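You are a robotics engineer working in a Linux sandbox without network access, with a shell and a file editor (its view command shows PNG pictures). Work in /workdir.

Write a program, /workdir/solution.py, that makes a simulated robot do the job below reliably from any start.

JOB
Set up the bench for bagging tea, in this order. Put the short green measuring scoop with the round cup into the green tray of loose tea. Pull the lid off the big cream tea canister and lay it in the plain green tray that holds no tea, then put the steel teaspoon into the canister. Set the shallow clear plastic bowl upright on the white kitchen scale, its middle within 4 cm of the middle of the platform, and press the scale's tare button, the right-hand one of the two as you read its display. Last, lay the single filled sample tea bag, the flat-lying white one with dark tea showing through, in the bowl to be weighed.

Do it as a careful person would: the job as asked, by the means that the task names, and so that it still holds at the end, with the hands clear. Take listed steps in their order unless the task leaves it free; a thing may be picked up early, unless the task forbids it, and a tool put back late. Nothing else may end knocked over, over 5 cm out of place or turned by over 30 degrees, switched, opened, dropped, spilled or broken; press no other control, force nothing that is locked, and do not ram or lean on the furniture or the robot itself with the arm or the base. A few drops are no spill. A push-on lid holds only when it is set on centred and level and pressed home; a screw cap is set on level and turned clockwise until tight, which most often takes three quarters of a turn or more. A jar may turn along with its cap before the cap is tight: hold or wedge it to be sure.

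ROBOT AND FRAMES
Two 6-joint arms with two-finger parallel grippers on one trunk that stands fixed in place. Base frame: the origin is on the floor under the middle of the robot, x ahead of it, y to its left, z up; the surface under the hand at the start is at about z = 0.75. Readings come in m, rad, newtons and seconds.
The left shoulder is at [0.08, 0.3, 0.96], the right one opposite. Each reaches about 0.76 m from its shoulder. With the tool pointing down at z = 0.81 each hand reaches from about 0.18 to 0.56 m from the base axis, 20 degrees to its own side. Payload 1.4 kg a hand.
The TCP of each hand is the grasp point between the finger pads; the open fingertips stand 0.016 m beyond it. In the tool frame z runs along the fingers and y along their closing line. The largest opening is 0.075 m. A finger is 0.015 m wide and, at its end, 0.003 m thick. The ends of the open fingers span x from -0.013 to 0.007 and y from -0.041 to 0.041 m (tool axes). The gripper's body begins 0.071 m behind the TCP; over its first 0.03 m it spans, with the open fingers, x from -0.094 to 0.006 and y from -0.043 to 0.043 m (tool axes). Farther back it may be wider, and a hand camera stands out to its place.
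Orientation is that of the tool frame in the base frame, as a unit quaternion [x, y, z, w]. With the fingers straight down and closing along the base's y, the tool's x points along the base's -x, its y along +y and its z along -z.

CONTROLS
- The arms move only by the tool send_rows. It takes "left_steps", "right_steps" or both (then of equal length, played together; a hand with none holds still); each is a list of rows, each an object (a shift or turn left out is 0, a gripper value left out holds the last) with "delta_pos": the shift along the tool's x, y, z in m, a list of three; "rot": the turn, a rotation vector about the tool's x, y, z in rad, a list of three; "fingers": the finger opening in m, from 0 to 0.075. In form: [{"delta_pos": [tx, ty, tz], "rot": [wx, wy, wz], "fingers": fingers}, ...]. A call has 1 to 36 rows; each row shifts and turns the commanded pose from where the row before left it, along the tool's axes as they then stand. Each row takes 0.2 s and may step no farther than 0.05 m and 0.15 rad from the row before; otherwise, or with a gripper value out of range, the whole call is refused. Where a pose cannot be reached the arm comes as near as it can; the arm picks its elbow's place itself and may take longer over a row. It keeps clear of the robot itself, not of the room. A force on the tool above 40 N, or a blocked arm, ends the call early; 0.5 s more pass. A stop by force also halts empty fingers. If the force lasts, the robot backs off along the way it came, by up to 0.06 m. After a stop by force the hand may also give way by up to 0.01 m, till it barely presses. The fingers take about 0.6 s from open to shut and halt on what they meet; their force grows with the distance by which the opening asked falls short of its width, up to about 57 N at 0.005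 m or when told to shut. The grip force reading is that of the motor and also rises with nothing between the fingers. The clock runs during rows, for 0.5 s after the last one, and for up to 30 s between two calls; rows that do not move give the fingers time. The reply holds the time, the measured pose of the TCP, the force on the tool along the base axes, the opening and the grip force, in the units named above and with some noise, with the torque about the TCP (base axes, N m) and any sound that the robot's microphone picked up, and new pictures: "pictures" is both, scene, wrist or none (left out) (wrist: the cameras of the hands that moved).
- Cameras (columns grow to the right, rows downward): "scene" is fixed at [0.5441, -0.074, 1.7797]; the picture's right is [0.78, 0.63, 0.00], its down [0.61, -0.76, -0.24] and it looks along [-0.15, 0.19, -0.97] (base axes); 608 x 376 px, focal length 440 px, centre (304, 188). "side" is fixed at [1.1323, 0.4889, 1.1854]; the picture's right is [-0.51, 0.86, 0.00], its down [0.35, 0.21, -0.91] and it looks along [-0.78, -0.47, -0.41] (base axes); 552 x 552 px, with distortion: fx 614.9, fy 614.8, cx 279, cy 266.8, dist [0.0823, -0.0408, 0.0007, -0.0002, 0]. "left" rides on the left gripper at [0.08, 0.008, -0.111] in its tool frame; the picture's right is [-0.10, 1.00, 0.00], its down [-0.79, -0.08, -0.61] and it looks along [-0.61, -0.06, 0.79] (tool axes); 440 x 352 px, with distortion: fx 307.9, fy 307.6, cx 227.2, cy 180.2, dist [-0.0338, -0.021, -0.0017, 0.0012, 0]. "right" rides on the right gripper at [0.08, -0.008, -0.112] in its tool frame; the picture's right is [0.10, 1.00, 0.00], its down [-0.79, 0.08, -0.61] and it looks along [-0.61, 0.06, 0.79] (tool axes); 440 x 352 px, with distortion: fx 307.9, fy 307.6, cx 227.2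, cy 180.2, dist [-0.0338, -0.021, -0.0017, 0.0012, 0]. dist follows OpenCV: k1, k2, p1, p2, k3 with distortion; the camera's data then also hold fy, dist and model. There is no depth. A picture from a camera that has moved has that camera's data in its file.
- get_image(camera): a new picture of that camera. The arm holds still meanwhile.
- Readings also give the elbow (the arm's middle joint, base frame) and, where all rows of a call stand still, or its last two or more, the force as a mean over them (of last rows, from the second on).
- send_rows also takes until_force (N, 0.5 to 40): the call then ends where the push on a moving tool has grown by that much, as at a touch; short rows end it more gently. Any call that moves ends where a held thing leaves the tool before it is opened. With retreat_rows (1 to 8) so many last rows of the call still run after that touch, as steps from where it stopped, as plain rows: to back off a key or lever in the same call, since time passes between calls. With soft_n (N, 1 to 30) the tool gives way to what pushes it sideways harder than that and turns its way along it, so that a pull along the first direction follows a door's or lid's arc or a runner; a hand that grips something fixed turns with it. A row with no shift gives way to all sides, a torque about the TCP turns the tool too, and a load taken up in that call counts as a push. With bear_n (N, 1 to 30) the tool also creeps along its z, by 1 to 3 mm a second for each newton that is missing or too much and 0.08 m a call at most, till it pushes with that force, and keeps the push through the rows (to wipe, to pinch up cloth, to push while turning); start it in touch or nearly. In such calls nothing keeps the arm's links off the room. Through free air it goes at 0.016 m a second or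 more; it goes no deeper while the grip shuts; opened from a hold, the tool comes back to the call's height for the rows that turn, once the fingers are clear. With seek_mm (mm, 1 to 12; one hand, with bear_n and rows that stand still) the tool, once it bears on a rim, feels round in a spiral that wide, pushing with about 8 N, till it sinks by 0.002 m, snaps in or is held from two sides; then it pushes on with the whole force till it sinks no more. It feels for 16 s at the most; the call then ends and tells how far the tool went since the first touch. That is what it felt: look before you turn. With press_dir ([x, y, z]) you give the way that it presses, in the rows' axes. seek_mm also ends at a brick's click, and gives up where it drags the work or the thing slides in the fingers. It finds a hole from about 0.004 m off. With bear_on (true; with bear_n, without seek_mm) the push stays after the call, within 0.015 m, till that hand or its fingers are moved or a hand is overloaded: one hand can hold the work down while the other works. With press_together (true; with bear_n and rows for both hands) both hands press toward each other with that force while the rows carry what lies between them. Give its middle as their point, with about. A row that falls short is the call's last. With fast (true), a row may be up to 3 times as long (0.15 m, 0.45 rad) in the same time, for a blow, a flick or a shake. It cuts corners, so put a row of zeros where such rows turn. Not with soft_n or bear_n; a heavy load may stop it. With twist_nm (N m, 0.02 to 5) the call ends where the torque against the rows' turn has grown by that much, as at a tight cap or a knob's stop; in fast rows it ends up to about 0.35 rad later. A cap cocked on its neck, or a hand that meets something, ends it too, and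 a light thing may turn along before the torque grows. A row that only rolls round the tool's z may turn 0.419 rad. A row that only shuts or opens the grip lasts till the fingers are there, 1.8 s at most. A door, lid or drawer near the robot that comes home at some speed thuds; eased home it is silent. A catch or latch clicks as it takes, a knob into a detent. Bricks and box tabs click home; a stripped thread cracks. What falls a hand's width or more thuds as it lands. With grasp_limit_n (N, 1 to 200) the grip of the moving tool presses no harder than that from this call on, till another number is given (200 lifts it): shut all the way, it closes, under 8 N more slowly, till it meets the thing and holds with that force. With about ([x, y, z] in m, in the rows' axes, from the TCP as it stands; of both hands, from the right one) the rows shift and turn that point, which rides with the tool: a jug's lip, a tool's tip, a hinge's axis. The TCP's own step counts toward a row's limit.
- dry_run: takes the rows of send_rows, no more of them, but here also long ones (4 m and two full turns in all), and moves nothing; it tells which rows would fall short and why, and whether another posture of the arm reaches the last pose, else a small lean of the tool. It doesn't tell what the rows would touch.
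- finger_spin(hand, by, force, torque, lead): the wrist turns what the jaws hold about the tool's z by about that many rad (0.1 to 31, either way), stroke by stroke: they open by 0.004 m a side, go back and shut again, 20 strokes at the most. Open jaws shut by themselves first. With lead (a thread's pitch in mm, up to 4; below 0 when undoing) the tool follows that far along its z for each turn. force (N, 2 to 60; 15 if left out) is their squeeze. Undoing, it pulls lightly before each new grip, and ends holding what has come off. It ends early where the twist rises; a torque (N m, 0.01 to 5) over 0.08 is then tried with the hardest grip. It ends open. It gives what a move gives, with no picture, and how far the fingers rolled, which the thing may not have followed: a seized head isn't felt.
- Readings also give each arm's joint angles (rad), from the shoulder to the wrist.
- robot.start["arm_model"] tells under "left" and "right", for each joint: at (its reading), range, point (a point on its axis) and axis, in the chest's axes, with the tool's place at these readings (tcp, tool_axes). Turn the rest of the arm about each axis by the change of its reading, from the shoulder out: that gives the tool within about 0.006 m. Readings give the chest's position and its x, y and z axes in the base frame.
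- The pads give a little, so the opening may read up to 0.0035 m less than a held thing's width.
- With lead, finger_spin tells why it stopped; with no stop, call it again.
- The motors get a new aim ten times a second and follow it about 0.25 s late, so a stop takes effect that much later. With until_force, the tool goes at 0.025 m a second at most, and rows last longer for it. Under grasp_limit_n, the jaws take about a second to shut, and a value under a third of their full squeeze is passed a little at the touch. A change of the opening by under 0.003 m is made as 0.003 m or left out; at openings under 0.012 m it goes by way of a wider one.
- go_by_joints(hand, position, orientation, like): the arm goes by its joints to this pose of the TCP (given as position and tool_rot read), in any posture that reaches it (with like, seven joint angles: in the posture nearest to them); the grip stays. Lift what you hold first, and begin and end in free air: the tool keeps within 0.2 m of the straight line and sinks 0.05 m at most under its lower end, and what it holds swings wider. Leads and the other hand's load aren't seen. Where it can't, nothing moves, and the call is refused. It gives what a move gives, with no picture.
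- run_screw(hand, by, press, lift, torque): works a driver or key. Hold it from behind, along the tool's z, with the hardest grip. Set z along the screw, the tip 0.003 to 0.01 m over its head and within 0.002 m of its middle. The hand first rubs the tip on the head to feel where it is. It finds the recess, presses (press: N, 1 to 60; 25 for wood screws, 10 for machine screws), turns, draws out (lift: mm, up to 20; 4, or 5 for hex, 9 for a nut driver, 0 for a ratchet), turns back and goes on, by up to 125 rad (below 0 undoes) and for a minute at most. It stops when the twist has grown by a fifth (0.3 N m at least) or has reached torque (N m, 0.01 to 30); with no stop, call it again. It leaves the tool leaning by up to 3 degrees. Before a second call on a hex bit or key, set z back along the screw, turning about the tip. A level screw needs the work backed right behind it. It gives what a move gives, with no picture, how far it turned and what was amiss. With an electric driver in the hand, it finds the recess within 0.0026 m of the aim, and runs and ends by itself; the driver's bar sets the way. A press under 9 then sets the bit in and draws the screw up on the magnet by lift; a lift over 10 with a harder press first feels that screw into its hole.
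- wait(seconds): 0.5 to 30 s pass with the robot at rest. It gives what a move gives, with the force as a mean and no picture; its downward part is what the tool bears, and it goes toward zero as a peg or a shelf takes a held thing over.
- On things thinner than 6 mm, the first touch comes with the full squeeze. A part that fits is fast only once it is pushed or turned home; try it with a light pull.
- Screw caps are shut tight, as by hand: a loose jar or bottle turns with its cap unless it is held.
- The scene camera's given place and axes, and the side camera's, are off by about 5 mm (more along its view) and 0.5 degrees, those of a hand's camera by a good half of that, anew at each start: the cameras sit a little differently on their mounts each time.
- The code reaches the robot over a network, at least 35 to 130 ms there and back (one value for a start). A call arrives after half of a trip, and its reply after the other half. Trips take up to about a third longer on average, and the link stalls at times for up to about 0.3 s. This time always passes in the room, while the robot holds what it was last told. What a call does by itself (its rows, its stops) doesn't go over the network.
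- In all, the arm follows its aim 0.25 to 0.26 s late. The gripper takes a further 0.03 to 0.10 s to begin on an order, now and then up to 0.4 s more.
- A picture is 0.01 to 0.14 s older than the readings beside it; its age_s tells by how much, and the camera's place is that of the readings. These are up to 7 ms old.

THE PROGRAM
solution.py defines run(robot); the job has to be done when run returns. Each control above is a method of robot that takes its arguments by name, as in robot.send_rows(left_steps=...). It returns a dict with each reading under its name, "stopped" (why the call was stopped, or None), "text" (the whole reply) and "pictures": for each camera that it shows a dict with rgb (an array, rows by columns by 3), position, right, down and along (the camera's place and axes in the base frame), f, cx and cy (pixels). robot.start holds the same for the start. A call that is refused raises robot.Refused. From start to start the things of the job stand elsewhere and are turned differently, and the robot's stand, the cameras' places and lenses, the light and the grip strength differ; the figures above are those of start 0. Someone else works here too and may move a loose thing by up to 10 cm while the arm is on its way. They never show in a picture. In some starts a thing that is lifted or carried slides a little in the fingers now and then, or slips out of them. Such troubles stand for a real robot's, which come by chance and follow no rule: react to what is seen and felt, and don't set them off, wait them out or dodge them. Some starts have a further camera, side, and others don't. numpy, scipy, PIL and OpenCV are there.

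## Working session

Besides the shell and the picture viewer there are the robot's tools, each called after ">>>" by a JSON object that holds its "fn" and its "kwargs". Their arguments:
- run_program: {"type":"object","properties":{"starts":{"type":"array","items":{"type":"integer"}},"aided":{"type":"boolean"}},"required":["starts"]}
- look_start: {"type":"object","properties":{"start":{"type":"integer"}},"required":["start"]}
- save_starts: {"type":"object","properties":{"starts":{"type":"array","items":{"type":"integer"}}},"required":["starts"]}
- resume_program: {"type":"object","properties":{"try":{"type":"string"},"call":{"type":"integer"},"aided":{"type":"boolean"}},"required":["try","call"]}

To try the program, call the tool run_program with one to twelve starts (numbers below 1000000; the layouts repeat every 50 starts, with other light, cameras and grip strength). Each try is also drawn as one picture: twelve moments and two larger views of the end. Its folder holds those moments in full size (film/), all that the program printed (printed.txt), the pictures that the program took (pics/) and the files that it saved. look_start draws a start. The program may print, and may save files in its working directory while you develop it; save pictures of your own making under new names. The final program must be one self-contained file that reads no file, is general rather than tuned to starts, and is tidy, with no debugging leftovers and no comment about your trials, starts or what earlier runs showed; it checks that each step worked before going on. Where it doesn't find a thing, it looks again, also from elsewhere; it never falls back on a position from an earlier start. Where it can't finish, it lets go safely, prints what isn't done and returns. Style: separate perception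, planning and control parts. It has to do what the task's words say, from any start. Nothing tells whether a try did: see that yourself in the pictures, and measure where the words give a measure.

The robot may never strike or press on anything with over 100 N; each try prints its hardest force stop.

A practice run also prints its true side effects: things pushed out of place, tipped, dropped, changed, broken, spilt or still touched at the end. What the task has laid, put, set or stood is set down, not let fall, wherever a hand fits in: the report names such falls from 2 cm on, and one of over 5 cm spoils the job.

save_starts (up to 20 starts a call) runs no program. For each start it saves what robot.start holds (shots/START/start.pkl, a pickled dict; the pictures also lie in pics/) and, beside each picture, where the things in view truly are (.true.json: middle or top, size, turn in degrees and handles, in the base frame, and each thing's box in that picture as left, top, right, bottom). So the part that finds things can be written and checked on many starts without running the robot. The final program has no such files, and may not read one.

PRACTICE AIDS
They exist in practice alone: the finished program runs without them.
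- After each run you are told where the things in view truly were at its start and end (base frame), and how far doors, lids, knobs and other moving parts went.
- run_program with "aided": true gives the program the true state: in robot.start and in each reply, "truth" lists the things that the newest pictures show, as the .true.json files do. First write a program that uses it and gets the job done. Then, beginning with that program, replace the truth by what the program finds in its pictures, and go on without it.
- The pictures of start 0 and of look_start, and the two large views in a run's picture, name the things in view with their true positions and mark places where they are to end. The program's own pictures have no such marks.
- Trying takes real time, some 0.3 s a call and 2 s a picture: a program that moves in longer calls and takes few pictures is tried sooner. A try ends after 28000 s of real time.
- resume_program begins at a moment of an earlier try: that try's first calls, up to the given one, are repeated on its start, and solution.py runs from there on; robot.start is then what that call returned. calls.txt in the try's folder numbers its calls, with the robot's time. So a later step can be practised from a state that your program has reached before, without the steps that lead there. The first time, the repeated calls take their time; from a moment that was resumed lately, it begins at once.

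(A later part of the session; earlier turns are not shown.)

>>> {"fn": "run_program", "kwargs": {"starts": [3,5,8,21], "aided": true}}

```text
start 3: the program ran to its end; ended at 77 s after 69 calls; force stops 0; side effects: none; picture: runs/007_start3/film.png
truly, at the start (base frame, m): measuring scoop middle [0.585, 0.228, 0.767], turned -123.0 degrees; tea tray middle [0.602, 0.07, 0.78], turned -88.0 degrees; stock canister middle [0.345, 0.241, 0.8], turned 88.0 degrees; spare tray top [0.591, 0.236, 0.754], turned -87.0 degrees; teaspoon middle [0.35, -0.1, 0.757], turned 0.0 degrees; weighing bowl middle [0.37, 0.05, 0.769], turned -90.0 degrees; scale platform top [0.529, -0.114, 0.782], turned -90.0 degrees; tare button middle [0.439, -0.101, 0.772], slid to -0.0 (shut 0.0, open 0.002); sample tea bag middle [0.34, -0.25, 0.757], turned -90.0 degrees; lid middle [0.345, 0.241, 0.858], turned 88.0 degrees; filled tea bag middle [0.503, 0.373, 0.825], turned -89.0 degrees; empty tea bag middle [0.467, -0.258, 0.754]; empty tea bag middle [0.477, -0.256, 0.758]; empty tea bag middle [0.476, -0.252, 0.756]; empty tea bag middle [0.487, -0.266, 0.757]; empty tea bag middle [0.484, -0.262, 0.756]
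truly, at the end (base frame, m): measuring scoop middle [0.585, 0.228, 0.767], turned -123.0 degrees; tea tray middle [0.602, 0.07, 0.78], turned -88.0 degrees; stock canister middle [0.345, 0.241, 0.8], turned 88.0 degrees; spare tray top [0.591, 0.236, 0.754], turned -87.0 degrees; teaspoon middle [0.35, -0.1, 0.757], turned 0.0 degrees; weighing bowl middle [0.37, 0.05, 0.769], turned -90.0 degrees; scale platform top [0.529, -0.114, 0.782], turned -90.0 degrees; tare button middle [0.439, -0.101, 0.772], slid to -0.0 (shut 0.0, open 0.002); sample tea bag middle [0.34, -0.25, 0.757], turned -90.0 degrees; empty tea bag middle [0.467, -0.258, 0.754]; empty tea bag middle [0.477, -0.256, 0.758]; empty tea bag middle [0.476, -0.252, 0.756]; empty tea bag middle [0.476, -0.263, 0.755]; empty tea bag middle [0.484, -0.262, 0.756]; empty tea bag middle [0.487, -0.266, 0.757]; power button middle [0.445, -0.081, 0.772], slid to -0.0 (shut 0.0, open 0.002)
truly, parts that move: tare button slides from 0 (shut) to 2 (open) mm: -0 at the start, -0 to -0 on the way, -0 at the end; power button slides from 0 (shut) to 2 (open) mm: -0 at the start, -0 to -0 on the way, -0 at the end

start 5: the program ran to its end; ended at 74 s after 68 calls; force stops 0; side effects: none; picture: runs/007_start5/film.png
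truly, at the start (base frame, m): measuring scoop middle [0.685, 0.178, 0.767], turned -123.0 degrees; tea tray middle [0.702, 0.02, 0.78], turned -88.0 degrees; stock canister middle [0.468, 0.158, 0.8], turned -179.0 degrees; spare tray top [0.691, 0.186, 0.754], turned -87.0 degrees; teaspoon middle [0.437, -0.16, 0.757], turned 63.0 degrees; weighing bowl middle [0.47, 0.0, 0.769], turned -90.0 degrees; scale platform top [0.629, -0.164, 0.782], turned -90.0 degrees; tare button middle [0.539, -0.151, 0.772], slid to -0.0 (shut 0.0, open 0.002); sample tea bag middle [0.44, -0.3, 0.757], turned -90.0 degrees; lid middle [0.468, 0.158, 0.858], turned -179.0 degrees; empty tea bag middle [0.567, -0.308, 0.754]; empty tea bag middle [0.576, -0.302, 0.756]; empty tea bag middle [0.577, -0.306, 0.758]; filled tea bag middle [0.603, 0.323, 0.825], turned -89.0 degrees; empty tea bag middle [0.587, -0.316, 0.757]; filled tea bag middle [0.623, 0.324, 0.825], turned -90.0 degrees
truly, at the end (base frame, m): measuring scoop middle [0.723, 0.193, 0.767], turned -123.0 degrees; tea tray middle [0.702, 0.02, 0.78], turned -88.0 degrees; stock canister middle [0.468, 0.158, 0.8], turned -179.0 degrees; spare tray top [0.691, 0.186, 0.754], turned -87.0 degrees; teaspoon middle [0.437, -0.16, 0.757], turned 63.0 degrees; weighing bowl middle [0.47, 0.0, 0.769], turned -90.0 degrees; scale platform top [0.629, -0.164, 0.782], turned -90.0 degrees; tare button middle [0.539, -0.151, 0.772], slid to -0.0 (shut 0.0, open 0.002); sample tea bag middle [0.44, -0.3, 0.757], turned -90.0 degrees; empty tea bag middle [0.567, -0.308, 0.754]; empty tea bag middle [0.576, -0.302, 0.756]; empty tea bag middle [0.577, -0.306, 0.758]; empty tea bag middle [0.576, -0.313, 0.755]; empty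 tea bag middle [0.587, -0.316, 0.757]; power button middle [0.545, -0.131, 0.772], slid to -0.0 (shut 0.0, open 0.002); pink basket middle [0.647, -0.312, 0.786], turned -91.0 degrees
truly, parts that move: tare button slides from 0 (shut) to 2 (open) mm: -0 at the start, -0 to -0 on the way, -0 at the end; power button slides from 0 (shut) to 2 (open) mm: -0 at the start, -0 to -0 on the way, -0 at the end

start 8: the program ran to its end; ended at 73 s after 70 calls; force stops 0; side effects: none; picture: runs/007_start8/film.png
truly, at the start (base frame, m): measuring scoop middle [0.635, 0.228, 0.767], turned -123.0 degrees; tea tray middle [0.652, 0.07, 0.78], turned -88.0 degrees; stock canister middle [0.42, 0.22, 0.8], turned -90.0 degrees; spare tray top [0.641, 0.236, 0.754], turned -87.0 degrees; teaspoon middle [0.39, -0.121, 0.757], turned -94.0 degrees; weighing bowl middle [0.42, 0.05, 0.769], turned -90.0 degrees; scale platform top [0.579, -0.114, 0.782], turned -90.0 degrees; tare button middle [0.489, -0.101, 0.772], slid to -0.0 (shut 0.0, open 0.002); sample tea bag middle [0.39, -0.25, 0.757], turned -90.0 degrees; lid middle [0.42, 0.22, 0.858], turned -90.0 degrees; empty tea bag middle [0.517, -0.258, 0.754]; empty tea bag middle [0.526, -0.263, 0.755]; empty tea bag middle [0.527, -0.256, 0.758]; empty tea bag middle [0.526, -0.252, 0.756]; empty tea bag middle [0.534, -0.262, 0.756]; empty tea bag middle [0.537, -0.266, 0.757]
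truly, at the end (base frame, m): measuring scoop middle [0.635, 0.228, 0.767], turned -123.0 degrees; tea tray middle [0.652, 0.07, 0.78], turned -88.0 degrees; stock canister middle [0.42, 0.22, 0.8], turned -90.0 degrees; spare tray top [0.641, 0.236, 0.754], turned -87.0 degrees; teaspoon middle [0.39, -0.121, 0.757], turned -94.0 degrees; weighing bowl middle [0.42, 0.05, 0.769], turned -90.0 degrees; scale platform top [0.579, -0.114, 0.782], turned -90.0 degrees; tare button middle [0.489, -0.101, 0.772], slid to -0.0 (shut 0.0, open 0.002); sample tea bag middle [0.39, -0.25, 0.757], turned -90.0 degrees; empty tea bag middle [0.517, -0.258, 0.754]; empty tea bag middle [0.527, -0.256, 0.758]; empty tea bag middle [0.526, -0.252, 0.756]; empty tea bag middle [0.526, -0.263, 0.755]; empty tea bag middle [0.534, -0.262, 0.756]; empty tea bag middle [0.537, -0.266, 0.757]; power button middle [0.495, -0.081, 0.772], slid to -0.0 (shut 0.0, open 0.002)
truly, parts that move: tare button slides from 0 (shut) to 2 (open) mm: -0 at the start, -0 to -0 on the way, -0 at the end; power button slides from 0 (shut) to 2 (open) mm: -0 at the start, -0 to -0 on the way, -0 at the end

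start 21: the program ran to its end; ended at 80 s after 70 calls; force stops 0; side effects: none; picture: runs/007_start21/film.png
truly, at the start (base frame, m): measuring scoop middle [0.685, 0.278, 0.767], turned -123.0 degrees; tea tray middle [0.702, 0.12, 0.78], turned -88.0 degrees; stock canister middle [0.451, 0.268, 0.8], turned 22.0 degrees; spare tray top [0.691, 0.286, 0.754], turned -87.0 degrees; teaspoon middle [0.45, -0.05, 0.757], turned 0.0 degrees; weighing bowl middle [0.47, 0.1, 0.769], turned -90.0 degrees; scale platform top [0.629, -0.064, 0.782], turned -90.0 degrees; tare button middle [0.539, -0.051, 0.772], slid to -0.0 (shut 0.0, open 0.002); sample tea bag middle [0.44, -0.2, 0.757], turned -90.0 degrees; lid middle [0.451, 0.268, 0.858], turned 22.0 degrees; empty tea bag middle [0.567, -0.208, 0.754]; empty tea bag middle [0.577, -0.206, 0.758]; empty tea bag middle [0.576, -0.202, 0.756]; empty tea bag middle [0.584, -0.212, 0.756]; empty tea bag middle [0.587, -0.216, 0.757]; filled tea bag middle [0.603, 0.423, 0.825], turned -89.0 degrees
truly, at the end (base frame, m): measuring scoop middle [0.685, 0.278, 0.767], turned -123.0 degrees; tea tray middle [0.702, 0.12, 0.78], turned -88.0 degrees; stock canister middle [0.451, 0.268, 0.8], turned 22.0 degrees; spare tray top [0.691, 0.286, 0.754], turned -87.0 degrees; teaspoon middle [0.45, -0.05, 0.757], turned 0.0 degrees; weighing bowl middle [0.47, 0.1, 0.769], turned -90.0 degrees; scale platform top [0.629, -0.064, 0.782], turned -90.0 degrees; tare button middle [0.539, -0.051, 0.772], slid to -0.0 (shut 0.0, open 0.002); sample tea bag middle [0.44, -0.2, 0.757], turned -90.0 degrees; empty tea bag middle [0.567, -0.208, 0.754]; empty tea bag middle [0.577, -0.206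, 0.758]; empty tea bag middle [0.576, -0.202, 0.756]; empty tea bag middle [0.576, -0.213, 0.755]; empty tea bag middle [0.584, -0.212, 0.756]; empty tea bag middle [0.587, -0.216, 0.757]; power button middle [0.545, -0.031, 0.772], slid to -0.0 (shut 0.0, open 0.002)
truly, parts that move: tare button slides from 0 (shut) to 2 (open) mm: -0 at the start, -0 to -0 on the way, -0 at the end; power button slides from 0 (shut) to 2 (open) mm: -0 at the start, -0 to -0 on the way, -0 at the end
```

```bash
cd /workdir; ls; ls src dev tools runs; cat src/10_head.py src/30_kin.py src/40_control.py
```

```text
dev
pics
runs
shots
solution.py
src
start0
tools
view
dev:
base.py
e1.py
e2.py
e3.py
e4.py
e5.py
harness.py
truth.py

runs:
003_start0
004_start1
005_start1
006_start1
006_start2
007_start21
007_start3
007_start5
007_start8

src:
10_head.py
30_kin.py
40_control.py

tools:
avg.py
common.py
lib.py
logsheet.py
plot.py
sheet.py
t_spoon.py
"""Sets up the bench for bagging tea: scoop, lid, teaspoon, bowl, tare button, sample bag.

Parts: measures and geometry, perception, planning, control, and the steps of the job.
All lengths are in metres and all places in the robot's base frame.
"""
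import itertools
from dataclasses import dataclass, field

import cv2
import numpy as np
from scipy import ndimage
from scipy.spatial.transform import Rotation

# =====================================================================================
# Measures and geometry
# =====================================================================================

TABLE_Z = 0.75
TRAY_HALF = np.array([0.1440, 0.0765])     # half length and half width over the flange
TRAY_FLANGE = 0.012
TRAY_HEIGHT = 0.060
TRAY_FLOOR = 0.004
TEA_DEPTH = 0.022                          # loose tea, in the tray and in the canister
SCOOP_RADIUS = 0.0252
SCOOP_HEIGHT = 0.025
SCOOP_HANDLE = 0.049                       # from the cup's middle to the handle's end
CAN_RADIUS = 0.058
CAN_HEIGHT = 0.100
LID_RADIUS = 0.061
LID_SEAT = 0.086                           # the lid's lower edge above the canister's foot
KNOB_HEIGHT = 0.037                        # the knob's middle above the lid's lower edge
KNOB_RADIUS = 0.011
SPOON_LENGTH = 0.140
BOWL_RADIUS = 0.0795
BOWL_HEIGHT = 0.038
PLATFORM_RADIUS = 0.052
PLATFORM_HEIGHT = 0.032
TARE_BUTTON = np.array([-0.090, -0.0105, 0.024])   # scale's frame: x away from the reader
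BAG_HALF = np.array([0.050, 0.036])

OPEN = 0.075
FINGER_TIP = 0.016                         # the fingertips beyond the TCP
UP = np.array([0.0, 0.0, 1.0])
TOOL_DOWN = np.diag([-1.0, 1.0, -1.0])


def rotation(vector):
    return Rotation.from_rotvec(vector).as_matrix()


def rotation_vector(matrix):
    return Rotation.from_matrix(matrix).as_rotvec()


def turn(axis, angle):
    """Rotation about the axis 'x', 'y' or 'z'; an array of angles gives an array of them."""
    return rotation(np.multiply.outer(angle, np.eye(3)['xyz'.index(axis)]))


def direction(angle):
    """Level unit vector(s) at this angle from the base's x."""
    return np.stack([np.cos(angle), np.sin(angle), np.zeros_like(angle, dtype=float)], -1)


def bearing(vector):
    return np.arctan2(vector[..., 1], vector[..., 0])


def wrap(angle):
    return (angle + np.pi) % (2 * np.pi) - np.pi


def level_distance(a, b):
    return float(np.linalg.norm((np.asarray(a) - b)[:2]))


def tool_axes(heading, pitch, roll=0.0, lean=0.0):
    """Tool pointing down, pitched toward the heading, rolled, then leant about its closing line."""
    return turn('z', heading) @ turn('y', -pitch) @ TOOL_DOWN @ turn('z', roll) @ turn('y', lean)


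def ring(radius, z=0.0, count=48, middle=(0.0, 0.0)):
    return direction(np.arange(count) * 2 * np.pi / count) * radius + [middle[0], middle[1], z]


def grid(*values):
    """All combinations of the values, one flat array for each."""
    return [a.ravel() for a in np.meshgrid(*values, indexing='ij')]


def apply(axes, vector):
    """Turns vector(s) by rotation(s)."""
    return np.einsum('...ij,...j->...i', axes, vector)


@dataclass
class Thing:
    """Where a thing stands: the origin of its shape (on its foot) and its turn about z."""
    kind: str
    place: np.ndarray
    yaw: float = 0.0

    def point(self, local):
        return self.place + np.asarray(local) @ turn('z', self.yaw).T

    def local(self, point):
        return (np.asarray(point) - self.place) @ turn('z', self.yaw)


# =====================================================================================
# Planning
# =====================================================================================

class Kinematics:
    """Closed-form kinematics of one arm: a turning shoulder, three pitch joints and a wrist."""

    MOVING = [0, 1, 3, 4, 5, 6]

    def __init__(self, model, chest):
        at, points, axes = (np.array(model[key]) for key in ('at', 'point', 'axis'))
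        self.limits = np.array(model['range'])[self.MOVING]
        self.base = points[0] + chest
        self.sense = np.sign(axes[0][2])
        plane = np.array([np.cross(axes[1], UP), UP])
        upper, fore = plane @ (points[3] - points[1]), plane @ (points[4] - points[3])
        wrist = points[6] + axes[6] * ((points[5] - points[6]) @ axes[6])
        self.shoulder = plane @ (points[1] - points[0])
        self.links = np.linalg.norm([upper, fore, plane @ (wrist - points[4])], axis=1)
        self.zeros = np.array([np.arctan2(*upper) - at[1], np.arctan2(*fore) - at[1] - at[3], 0.0])
        self.wrist = np.array(model['tool_axes']) @ (wrist - model['tcp'])

    def heading(self, point):
        return bearing(point - self.base)

    def chain(self, joints):
        """Elbow, wrist pitch joint and wrist centre, and the axes of the last pitch link."""
        heading = self.sense * joints[..., 0]
        out = direction(heading)
        angles = np.cumsum(joints[..., 1:4], -1) + self.zeros
        points = [self.base + out * self.shoulder[0] + UP * self.shoulder[1]]
        for i, length in enumerate(self.links):
            angle = angles[..., i, None]
            points.append(points[-1] + length * (out * np.sin(angle) + UP * np.cos(angle)))
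        return *points[1:], turn('z', heading) @ turn('y', angles[..., 2])

    def forward(self, joints):
        *_, centre, link = self.chain(joints)
        axes = link @ turn('x', self.sense * (joints[..., 4] - np.pi / 2)) @ turn('z', self.sense * joints[..., 5])
        return centre - apply(axes, self.wrist), axes

    def inverse(self, place, axes):
        """Joint angles, and how much room (about in rad; below 0: out of reach) they leave."""
        centre = place + apply(axes, self.wrist) - self.base
        heading = bearing(centre)
        local = turn('z', -heading) @ axes
        x, z = local[..., 0], local[..., 2]
        pitch = np.arctan2(z[..., 0], z[..., 2]) % (2 * np.pi)
        x_unrolled = turn('y', pitch)[..., 0]
        roll = np.arctan2((x * np.cross(z, x_unrolled)).sum(-1), (x * x_unrolled).sum(-1))
        upper, fore, last = self.links
        out = np.hypot(centre[..., 0], centre[..., 1]) - self.shoulder[0] - last * np.sin(pitch)
        up = centre[..., 2] - self.shoulder[1] - last * np.cos(pitch)
        span, line = np.hypot(out, up), np.arctan2(out, up)
        first = line - np.arccos(np.clip((upper ** 2 + span ** 2 - fore ** 2) / (2 * upper * span), -1, 1))
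        second = line + np.arccos(np.clip((fore ** 2 + span ** 2 - upper ** 2) / (2 * fore * span), -1, 1))
        first, second = first - self.zeros[0], second - self.zeros[1]
        joints = np.stack([self.sense * heading, first, second - first, pitch - second,
                           np.pi / 2 - self.sense * np.arcsin(np.clip(z[..., 1], -1, 1)), self.sense * roll], -1)
        room = np.minimum(joints - self.limits[:, 0], self.limits[:, 1] - joints).min(-1)
        return joints, np.minimum(room, 10 * (upper + fore - span))

    def room(self, place, axes):
        return self.inverse(place, axes)[1]


def hand_spheres(opening):
    """Spheres (x, y, z, radius in the tool frame) round the hand, all but its fingertips."""
    spheres = [(0.086, 0.0, -0.118, 0.022), (0.05, 0.0, -0.122, 0.008), (0.02, 0.0, -0.125, 0.008),
               (-0.044, 0.0, -0.115, 0.032), (-0.044, 0.0, -0.165, 0.032)]
    spheres += [(x, y, -0.083, 0.012) for x in (-0.084, -0.044, -0.004) for y in (-0.033, 0.0, 0.033)]
    finger = [(0.004, -0.02, 0.004), (0.002, -0.04, 0.007), (0.0, -0.06, 0.011), (-0.030, -0.012, 0.003),
              (-0.042, -0.031, 0.005), (-0.052, -0.048, 0.007), (-0.07, -0.062, 0.008), (-0.086, -0.066, 0.009)]
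    spheres += [(x, side * (opening / 2 + r), z, r) for x, z, r in finger for side in (-1, 1)]
    return np.array(spheres)


def solid_distance(outside, height, points):
    """Distance to an upright solid of this top height, from the level distance to its outline."""
    above = points[..., 2] - height
    return np.hypot(np.maximum(outside, 0), np.maximum(above, 0)) + np.minimum(np.maximum(outside, above), 0)


def box_outline_distance(local, half):
    beyond = np.abs(local[..., :2]) - half
    return np.linalg.norm(np.maximum(beyond, 0), axis=-1) + np.minimum(beyond.max(-1), 0)


def thing_distance(thing, points):
    """Distance from points to a simple solid round the thing."""
    local = thing.local(points)
    radial = np.hypot(local[..., 0], local[..., 1])
    if thing.kind in ('tea tray', 'plain tray'):
        wall = np.abs(box_outline_distance(local, TRAY_HALF) + 0.007) - 0.007
        return solid_distance(wall, TRAY_HEIGHT, local)
    if thing.kind == 'open canister':
        return solid_distance(np.abs(radial - CAN_RADIUS + 0.002) - 0.002, CAN_HEIGHT, local)
    if thing.kind == 'basket':
        return solid_distance(box_outline_distance(local, BASKET_HALF), 0.075, local)
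    if thing.kind == 'scale':
        return solid_distance(np.hypot((local[..., 0] + 0.024) * 0.8, local[..., 1]) - 0.07, PLATFORM_HEIGHT, local)
    radius, height = {'canister': (LID_RADIUS, 0.11), 'lid': (LID_RADIUS, 0.025), 'bowl': (BOWL_RADIUS, BOWL_HEIGHT),
                      'scoop': (SCOOP_RADIUS, SCOOP_HEIGHT), 'bag': (0.05, 0.016), 'spoon': (0.01, 0.01)}[thing.kind]
    return solid_distance(radial - radius, height, local)

BASKET_HALF = np.array([0.156, 0.068])


def clearance(kinematics, place, axes, opening, obstacles):
    """The least gap between the hand, wrist or forearm and the table or the obstacles."""
    joints, _ = kinematics.inverse(place, axes)
    elbow, pitch_joint, centre, link = kinematics.chain(joints)
    spheres = hand_spheres(opening)
    hand = place[..., None, :] + spheres[:, :3] @ np.swapaxes(axes, -1, -2)
    arm = np.stack([centre + 0.065 * link[..., 0], pitch_joint, 0.7 * pitch_joint + 0.3 * elbow], -2)
    points = np.concatenate([hand, arm], -2)
    gaps = [points[..., 2] - TABLE_Z] + [thing_distance(thing, points) for thing in obstacles]
    return (np.min(gaps, 0) - np.r_[spheres[:, 3], 0.04, 0.045, 0.035]).min(-1)


# =====================================================================================
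# Control
# =====================================================================================

class Interrupted(Exception):
    """A step went otherwise than planned and has to be begun afresh."""


class Arm:
    """Moves one arm. It keeps the pose last commanded, since the soft joints trail it."""

    MAX_ROWS = 36
    MAX_LEAD = 0.025      # how far the command may run ahead of the hand while it settles

    def __init__(self, robot, side):
        self.robot, self.side = robot, side
        self.kinematics = Kinematics(robot.start['arm_model'][side], np.array(robot.start['chest position']))
        self.read(robot.start)
        self.aim_place, self.aim_axes = self.place, self.axes

    def read(self, reply):
        self.reply = reply
        self.place = np.array(reply[f'{self.side}_position'])
        self.axes = Rotation.from_quat(reply[f'{self.side}_tool_rot']).as_matrix()
        self.opening = reply[f'{self.side}_opening']
        self.force = np.array(reply.get(f'{self.side}_mean force', reply[f'{self.side}_contact_force']))

    def send(self, rows, **options):
        for first in range(0, len(rows), self.MAX_ROWS):
            self.read(self.robot.send_rows(**{f'{self.side}_steps': rows[first:first + self.MAX_ROWS]}, **options))
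            if self.reply['stopped']:
                self.aim_place, self.aim_axes = self.place, self.axes
                raise Interrupted(f'the {self.side} arm was stopped: {self.reply["stopped"]}')

    def follow(self, places, axes, fingers=None, rest=0):
        """Commands these poses, one row each."""
        rows = []
        for next_place, next_axes in zip(places, axes):
            rows.append({'delta_pos': (self.aim_axes.T @ (next_place - self.aim_place)).tolist(),
                         'rot': rotation_vector(self.aim_axes.T @ next_axes).tolist()})
            self.aim_place, self.aim_axes = next_place, next_axes
        if fingers is not None:
            rows[0]['fingers'] = fingers
        self.send(rows + [{'delta_pos': [0.0, 0.0, 0.0]}] * rest)

    def line(self, place, axes=None, pace=0.025, **options):
        """Commands a straight move to this pose."""
        swing = np.zeros(3) if axes is None else rotation_vector(axes @ self.aim_axes.T)
        shift = place - self.aim_place
        count = int(np.ceil(max(np.linalg.norm(shift) / pace, np.linalg.norm(swing) / 0.1, 1)))
        share = np.linspace(0, 1, count + 1)[1:, None]
        self.follow(self.aim_place + share * shift, rotation(share * swing) @ self.aim_axes, **options)

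    def shift(self, vector, **options):
        self.line(self.aim_place + vector, **options)

    def reach(self, place, axes, tolerance=0.0015, tries=4, **options):
        """Moves straight until the hand itself, and not just the command, is at this pose."""
        for attempt in range(tries):
            miss, twist = place - self.place, rotation_vector(axes @ self.axes.T)
            if attempt and np.linalg.norm(miss) < tolerance and np.linalg.norm(twist) < 0.02:
                break
            lead = self.aim_place + miss - place
            lead *= min(1.0, self.MAX_LEAD / max(np.linalg.norm(lead), 1e-9))
            self.line(place + lead, rotation(twist) @ self.aim_axes if attempt else axes, **options)

    def grip(self, opening, force=200):
        self.send([{'fingers': opening}], grasp_limit_n=force)
        return self.opening
```

```bash
cd /workdir; cat dev/truth.py dev/harness.py dev/e5.py tools/lib.py tools/logsheet.py tools/t_spoon.py
```

```text
def true_things(T):
    """the truth list as Things"""
    if isinstance(T,list): T={t['name']:t for t in T}
    out={}
    def foot(n,z=None):
        t=T[n]; c=np.array(t.get('centre',t.get('top')),float); c[2]=t['foot_top_z'][0] if z is None else z; return c
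    Y=lambda n,o=0: wrap(np.radians(T[n]['yaw']+o))
    if 'tea tray' in T:
        out['tea tray']=Thing('tea tray',foot('tea tray'),Y('tea tray',90))
    if 'spare tray' in T: out['plain tray']=Thing('plain tray',foot('spare tray',0.75),Y('spare tray',90))
    if 'measuring scoop' in T:
        y=Y('measuring scoop'); out['scoop']=Thing('scoop',foot('measuring scoop')-0.0118*direction(y),y)
    if 'stock canister' in T: out['canister']=Thing('canister',foot('stock canister'))
    if 'lid' in T: out['lid']=Thing('lid',foot('lid'))
    if 'teaspoon' in T: out['spoon']=Thing('spoon',foot('teaspoon'),Y('teaspoon'))
    if 'weighing bowl' in T: out['bowl']=Thing('bowl',foot('weighing bowl'))
    if 'scale platform' in T:
        p=foot('scale platform',0.75); y=np.radians(-15)
        if 'tare button' in T: y=bearing(p-T['tare button']['centre'])-np.arctan2(0.0105,0.09)
        out['scale']=Thing('scale',p,y)
    if 'sample tea bag' in T: out['bag']=Thing('bag',foot('sample tea bag',0.75),Y('sample tea bag',90))
    if 'pink basket' in T: out['basket']=Thing('basket',foot('pink basket'),Y('pink basket',90))
    elif 'tea tray' in T: out['basket']=Thing('basket',foot('tea tray')+[-0.055,-0.332,0],np.radians(-1))
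    return out

import builtins, pickle
np.set_printoptions(precision=4,suppress=True,linewidth=200)
_out=open('out.txt','w'); LOG=[]
def dprint(*a): builtins.print(*a,file=_out,flush=True)
def snap(a,tag,cams=None):
    for cam in cams or [a.side]:
        r=a.robot.get_image(camera=cam)
        LOG.append(dict(tag=tag,cam=cam,side=a.side,pic=r['pictures'][cam],p=a.place.copy(),R=a.axes.copy(),opening=a.opening,q=a.reply[a.side+'_joint angles'],truth=r.get('truth')))
def save(): pickle.dump(LOG,open('log.pkl','wb'))
def run(robot):
    try: run2(robot)
    finally: save()
def arc(a,p,O,**kw):
    k=a.kinematics; q0=k.inverse(a.aim_place,a.aim_axes)[0]; q1=k.inverse(p,O)[0]
    P,A=k.forward(q0+np.linspace(0,1,50)[:,None]*(q1-q0))
    n=int(max(np.linalg.norm(np.diff(P,axis=0),axis=1).max()*49/0.04,np.linalg.norm(rotation_vector(A[1:]@np.swapaxes(A[:-1],1,2)),axis=1).max()*49/0.13))+1
    a.follow(*k.forward(q0+np.linspace(0,1,n+1)[1:,None]*(q1-q0)),**kw)
def run2(robot):
    R=np.radians; L=Arm(robot,'left'); Rt=Arm(robot,'right')
    L.shift(0.1*UP); Rt.shift(0.1*UP)
    snap(L,'calib'); snap(Rt,'calib')
    parkL=(np.array([0.22,0.50,1.0]),tool_axes(R(50),R(5))); parkR=(np.array([0.24,-0.34,1.0]),tool_axes(R(-10),R(5)))
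    arc(L,*parkL); arc(Rt,*parkR); snap(L,'parked',['scene'])
    W=true_things(LOG[-1]['truth']+robot.start['truth'])
    def visit(a,g,O,hs,tag):
        dprint(tag,a.kinematics.room(g,O))
        for i,h in enumerate(hs):
            if i==0:
                if a.aim_place[2]<0.96: a.shift(UP*(0.96-a.aim_place[2]))
                arc(a,np.r_[g[:2],max(0.96,g[2]+h)],O)
            a.reach(g+h*UP,O,tries=2); snap(a,f'{tag}{int(h*1000)}')
    def pitch_for(a,p,f,lo):
        for pi in range(lo,60,2):
            if min(a.kinematics.room(p,f(R(pi))),a.kinematics.room(p+0.15*UP,f(R(pi))))>0.2: return f(R(pi))
    s=W['scoop']; h=L.kinematics.heading(s.place); tip=s.place+0.014*UP-0.022*direction(h)
    O=pitch_for(L,tip,lambda p:tool_axes(h,p,R(-90),R(-12)),20); visit(L,tip-0.014*O[:,2],O,[0.10,0.05],'scoop')
    O=pitch_for(L,tip,lambda p:tool_axes(h,p,R(-90),R(-30)),20); visit(L,tip-0.014*O[:,2]+[0.01,0.04,0],O,[0.13],'scoopT')
    k=W['canister'].place+0.125*UP; O=tool_axes(L.kinematics.heading(k),R(30)); visit(L,k,O,[0.08,0.035],'lid')
    t=W['plain tray'].place+0.05*UP; O=pitch_for(L,t,lambda p:tool_axes(R(10),p),20); visit(L,t-[0.04,0,0],O,[0.16],'tray')
    sp=W['spoon']; a=L if abs(sp.yaw)<0.3 else Rt
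    O=tool_axes(sp.yaw+(np.pi if sp.yaw<-0.3 else 0),R(15 if sp.yaw<-0.3 else 30)); g=sp.point([-0.042,0,0.002])-O@[0,0,FINGER_TIP]
    if a is Rt: L.shift(0.05*UP); arc(L,*parkL)
    visit(a,g,O,[0.10,0.04],'spoon')
    if a is L: L.shift(0.15*UP); arc(L,*parkL)
    b=W['bowl']; h=Rt.kinematics.heading(b.place); tip=b.place+0.022*UP-0.07*direction(h)
    O=pitch_for(Rt,tip,lambda p:tool_axes(h,p,R(-90),R(-10)),22); visit(Rt,tip-0.014*O[:,2],O,[0.11,0.055],'bowl')
    t=W['scale'].point(TARE_BUTTON); O=tool_axes(R(5),R(26)); visit(Rt,t-0.016*O[:,2],O,[0.11,0.05,0.02],'scale')
    t=W['bag'].point([-0.015,0,0.002]); O=tool_axes(0,R(15)); visit(Rt,t-0.016*O[:,2],O,[0.10,0.05,0.025],'bag')
    Rt.shift(0.1*UP)
import pickle, json, sys, os, glob, time, numpy as np, cv2
sys.path.insert(0,'/workdir/tools')
from sheet import sheet
np.set_printoptions(precision=3,suppress=True,linewidth=200)
for _f in sorted(glob.glob('/workdir/src/*.py')): exec(compile(open(_f).read(),_f,'exec'))
def load(s):
    d=pickle.load(open(f'/workdir/shots/{s}/start.pkl','rb'))
    T={}
    for c in ('scene','side','left','right'):
        for t in json.load(open(f'/workdir/shots/{s}/pics/000_{c}.true.json'))['things']: T.setdefault(t['name'],t)
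    return d,T
exec(open('/workdir/dev/truth.py').read())
import sys,pickle,cv2
sys.path.insert(0,'/workdir/tools')
from sheet import sheet
L=pickle.load(open(sys.argv[1]+'/log.pkl','rb')); cols=int(sys.argv[2]); sc=float(sys.argv[3]); cams=sys.argv[4].split(',')
I=[(i,l) for i,l in enumerate(L) if l['cam'] in cams]
if len(sys.argv)>5: I=[x for x in I if any(t in x[1]['tag'] for t in sys.argv[5].split(','))]
cv2.imwrite('/workdir/view/a.png',sheet([l['pic']['rgb'][:,:,::-1].copy() for i,l in I],cols,[f"{i} {l['tag']}" for i,l in I],sc))
from lib import *
R=np.radians
d,T=load(0)
for side in ('left','right'):
    k=Kinematics(d['arm_model'][side],np.array(d['chest position']))
    q=np.array(d[side+'_joint angles'])[k.MOVING]; print(k.forward(q)[0],d[side+'_position'])
    q=q+np.random.uniform(-.6,.6,(5,6)); print(abs(k.inverse(*k.forward(q))[0]-q).max())
for s in range(40):
    d,T=load(s); W=true_things(T); sp=W['spoon']; can=Thing('open canister',W['canister'].place)
    obs=[v for n,v in W.items() if n not in('spoon','canister','lid','scoop')]+[can]
    res=[]
    for side in ('left','right'):
        k=Kinematics(d['arm_model'][side],np.array(d['chest position']))
        for opt,pitches in (('B',range(-20,46,10)),('A',range(-20,46,10))):
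            best=None
            for pit in pitches:
                ax=tool_axes(sp.yaw+(0 if opt=='B' else np.pi),R(pit))
                tip=sp.point([-0.042,0,0.002]); g=tip-ax@[0,0,FINGER_TIP]
                room=min(k.room(g,ax),k.room(g+0.08*UP,ax)); cl=clearance(k,g,ax,0.03,obs)
                if room<0.12 or cl<0.006: continue
                inc,az,spin=grid(R([25,35,42]),R(np.arange(0,360,20)),R(np.arange(0,360,15)))
                S=turn('z',az)@turn('y',np.pi/2-inc)@turn('x',spin)
                Q=S@turn('z',-sp.yaw)
                end=can.point([0,0,TEA_DEPTH])+direction(az)*(0.04*np.tan(inc))[:,None]
                g2=end+apply(Q,g-sp.point([0.07,0,0.005])); ax2=Q@ax
                r2=np.minimum(k.room(g2,ax2),k.room(g2+0.11*UP,ax2)); ok=r2>0.12
                if not ok.any(): continue
                c2=clearance(k,g2[ok],ax2[ok],0.03,obs); r2=r2[ok]
                sc=np.minimum(np.minimum(r2,room),0.3)+10*np.minimum(c2,0.02)+10*min(cl,0.015)-0.3*abs(inc[ok]-R(30))-0.02*np.linalg.norm(rotation_vector(Q[ok]),axis=1)
                i=sc.argmax()
                if best is None or sc[i]>best[0]: best=(round(sc[i],2),f'{side[0]}{opt} p{pit} room {room:.2f}/{r2[i]:.2f} cl {cl*1000:.0f}/{c2[i]*1000:.0f} inc {np.degrees(inc[ok][i]):.0f}')
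            if best: res.append(best)
    res.sort(reverse=True)
    print(s,T['teaspoon']['yaw'],W['tea tray'].place[:2],' | '.join(f'{a} {b}' for a,b in res[:2]))
```

```bash
cd /workdir; cat runs/007_start3/out.txt; python3 tools/logsheet.py runs/007_start3 4 0.9 left,right; cp view/a.png view/a3.png; cat tools/sheet.py; cat dev/base.py
```

```text
scoop 0.5005639459085667
scoopT 0.4621931882728332
lid 0.6311152333669958
tray 1.130073080148661
spoon 1.0014448160650649
bowl 0.5228799388562586
scale 1.148630971174262
bag 0.6029413930746594
import sys, cv2, numpy as np
def sheet(imgs, cols, labels=None, scale=1.0):
    imgs=[cv2.resize(i,None,fx=scale,fy=scale,interpolation=cv2.INTER_AREA if scale<1 else cv2.INTER_CUBIC) if scale!=1 else i.copy() for i in imgs]
    h=max(i.shape[0] for i in imgs); w=max(i.shape[1] for i in imgs)
    rows=(len(imgs)+cols-1)//cols
    S=np.zeros((rows*h,cols*w,3),np.uint8)
    for k,i in enumerate(imgs):
        r,c=divmod(k,cols)
        S[r*h:r*h+i.shape[0],c*w:c*w+i.shape[1]]=i
        if labels: cv2.putText(S,str(labels[k]),(c*w+4,r*h+18),cv2.FONT_HERSHEY_SIMPLEX,0.6,(0,255,255),2)
    return S
if __name__=='__main__':
    out=sys.argv[1]; cols=int(sys.argv[2]); sc=float(sys.argv[3]); fs=sys.argv[4:]
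    cv2.imwrite(out,sheet([cv2.imread(f) for f in fs],cols,[f.split('/')[1]+':'+f.split('/')[-1][:-4] if '/' in f else f for f in fs],sc))
import numpy as np, cv2, pickle, json
from scipy.spatial.transform import Rotation as Rot
np.set_printoptions(precision=4,suppress=True,linewidth=200)
def rv(v): return Rot.from_rotvec(v).as_matrix()
def logr(R): return Rot.from_matrix(R).as_rotvec()
DOWN=np.diag([-1.,1,-1])
def orient(heading=0,pitch=0,roll=0,side=0):
    """degrees: heading about base z, pitch forward, side lean, roll about the tool z"""
    h,p,r,s=np.radians([heading,pitch,roll,side])
    return rv([0,0,h])@rv([0,-p,0])@rv([s,0,0])@DOWN@rv([0,0,r])
class Arm:
    def __init__(s,robot,side):
        s.robot=robot; s.side=side; s.update(robot.start); s.cp=s.p.copy(); s.cR=s.R.copy(); s.open=s.opening
    def update(s,r):
        s.r=r
        s.p=np.array(r[s.side+'_position']); s.R=Rot.from_quat(r[s.side+'_tool_rot']).as_matrix()
        s.f=np.array(r[s.side+'_contact_force']); s.opening=r[s.side+'_opening']; s.q=np.array(r[s.side+'_joint angles'])
    def rows(s,p,R,step=0.03,turn=0.12,fingers=None,hold=0):
        w=logr(s.cR.T@R); d=p-s.cp
        n=max(1,int(np.ceil(max(np.linalg.norm(d)/step,np.linalg.norm(w)/turn))))
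        rows=[]; Rc=s.cR
        for i in range(n):
            row={'delta_pos':(Rc.T@d/n).tolist(),'rot':(w/n).tolist()}
            if fingers is not None: row['fingers']=fingers
            rows.append(row); Rc=Rc@rv(w/n)
        return rows+[{'delta_pos':[0,0,0]}]*hold
    def move(s,p,R=None,step=0.03,turn=0.12,fingers=None,hold=0,**kw):
        p=np.array(p,float); R=s.cR if R is None else R
        rows=s.rows(p,R,step,turn,fingers,hold)
        for i in range(0,len(rows),36):
            r=s.robot.send_rows(**{s.side+'_steps':rows[i:i+36]},**kw); s.update(r)
            if r['stopped']: print('STOPPED',r['stopped']); break
        s.cp=p; s.cR=R
        return r
    def grip(s,w,n=4,**kw):
        r=s.robot.send_rows(**{s.side+'_steps':[{'fingers':w}]*n},**kw); s.update(r); return r
    def show(s,tag=''):
        print(tag,s.side,'p',s.p,'err mm',np.round(1000*(s.p-s.cp),1),'deg',np.round(np.degrees(logr(s.R@s.cR.T)),1),'f',s.f,'open',s.opening,s.r[s.side+'_gripper_force'],'t',s.r['clock'])
def truth(r):
    return {t['name']:t for t in (r['truth']['things'] if isinstance(r['truth'],dict) else r['truth'])}
class Kin:
    """closed-form kinematics from arm_model"""
    def __init__(s,model,chest):
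        s.m=model; s.chest=np.array(chest); at=np.array(model['at']); P=np.array(model['point']); A=np.array(model['axis'])
        s.range=np.array(model['range']); s.base=P[0]+s.chest
        s.sign=np.sign(A[0][2])
        T=np.array(model['tool_axes']).T; tcp=np.array(model['tcp'])
        rad=np.cross(A[1],[0,0,1.]); 
        pl=lambda v: np.array([v@rad,v[2]])
        s.sh=pl(P[1]-P[0]); u=pl(P[3]-P[1]); f=pl(P[4]-P[3])
        s.l1=np.linalg.norm(u); s.l2=np.linalg.norm(f)
        s.o2=np.arctan2(*u)-at[1]; s.o3=np.arctan2(*f)-at[1]-at[3]
        n=np.array([np.sin(at[1]+at[3]+at[4]),np.cos(at[1]+at[3]+at[4])])
        W=P[6]+A[6]*((P[5]-P[6])@A[6])
        s.l3=pl(W-P[4])@n; s.w=T.T@(W-tcp)
    def fk(s,q):
        m=s.m; R=np.eye(3); t=np.zeros(3)
        for i in range(7):
            Ri=rv(np.array(m['axis'][i])*(q[i]-m['at'][i])); p=np.array(m['point'][i])
            t=t+R@(p-Ri@p); R=R@Ri
        return R@np.array(m['tcp'])+t+s.chest, R@np.array(m['tool_axes']).T
    def ik(s,p,R):
        W=p+R@s.w-s.base; h=np.arctan2(W[1],W[0]); Rl=rv([0,0,-h])@R
        z=Rl[:,2]; lat=np.arcsin(np.clip(z[1],-1,1)); phi=np.arctan2(z[0],z[2])%(2*np.pi)
        x0=np.array([np.cos(phi),0,-np.sin(phi)]); y0=np.cross(z,x0)
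        roll=np.arctan2(Rl[:,0]@y0,Rl[:,0]@x0)
        v=np.array([np.hypot(W[0],W[1]),W[2]])-s.sh-s.l3*np.array([np.sin(phi),np.cos(phi)]); d=np.linalg.norm(v)
        slack=s.l1+s.l2-d
        if slack<=0 or d<abs(s.l1-s.l2)+1e-3: return None,slack
        a=np.arccos((s.l1**2+d*d-s.l2**2)/(2*s.l1*d)); b=np.arccos((s.l2**2+d*d-s.l1**2)/(2*s.l2*d)); g=np.arctan2(*v)
        q2=g-a-s.o2; q3=g+b-s.o3-q2
        q=np.array([s.sign*h,q2,0,q3,phi-q2-q3,np.pi/2-s.sign*lat,s.sign*roll])
        return q,slack
    def margin(s,p,R):
        q,slack=s.ik(p,R)
        if q is None: return slack*10-0.5
        k=[0,1,3,4,5,6]
        return min((q-s.range[:,0])[k].min(),(s.range[:,1]-q)[k].min(),slack*10)
def cam_K(c): return np.array([[c['f'],0,c['cx']],[0,c.get('fy',c['f']),c['cy']],[0,0,1.]]), np.array(c.get('dist',np.zeros(5)),float)
def cam_R(c):
    U,_,V=np.linalg.svd(np.array([c['right'],c['down'],c['along']]).T); return U@V
def rays(c,uv):
    K,D=cam_K(c); n=cv2.undistortPoints(np.array(uv,float).reshape(-1,1,2),K,D).reshape(-1,2)
    return np.c_[n,np.ones(len(n))]@cam_R(c).T
def project(c,P,R=None,t=None):
    K,D=cam_K(c); R=cam_R(c) if R is None else R; t=np.array(c['position']) if t is None else t
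    X=(np.array(P,float).reshape(-1,3)-t)@R
    return cv2.projectPoints(X,np.zeros(3),np.zeros(3),K,D)[0].reshape(-1,2)
def on_plane(c,uv,z):
    d=rays(c,uv); o=np.array(c['position']); return o+d*((z-o[2])/d[:,2])[:,None]
LOG=[]
def snap(a,tag,cams=None):
    for cam in cams or [a.side]:
        r=a.robot.get_image(camera=cam)
        LOG.append(dict(tag=tag,cam=cam,side=a.side,pic=r['pictures'][cam],p=a.p.copy(),R=a.R.copy(),q=a.q.copy(),opening=a.opening,truth=r.get('truth')))
def goto(a,p,R=None,tol=0.0015,n=3,**kw):
    p=np.array(p,float); R=a.cR if R is None else R
    r=a.move(p,R,**kw)
    for i in range(n):
        e=p-a.p
        if np.linalg.norm(e)<tol or r['stopped']: break
        r=a.move(a.cp+e*0.9)
    return r
def heading(a,p): return np.degrees(np.arctan2(p[1]-(0.3 if a.side=='left' else -0.3),p[0]-0.06))
def lean(R,deg): return R@rv([0,np.radians(deg),0])
def tr(a,name):
    t=truth(a.r).get(name); 
    return None if t is None else {k:t[k] for k in ('centre','yaw','tilt','now','foot_top_z') if k in t}
def save(): pickle.dump(LOG,open('log.pkl','wb'))
import sys, builtins
_out=open('out.txt','w')
def print(*a): builtins.print(*a,file=_out,flush=True)
def tr(a,name):
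    t=truth(a.r).get(name); 
    return None if t is None else [t[k] for k in ('centre','yaw','tilt','now') if k in t]
```

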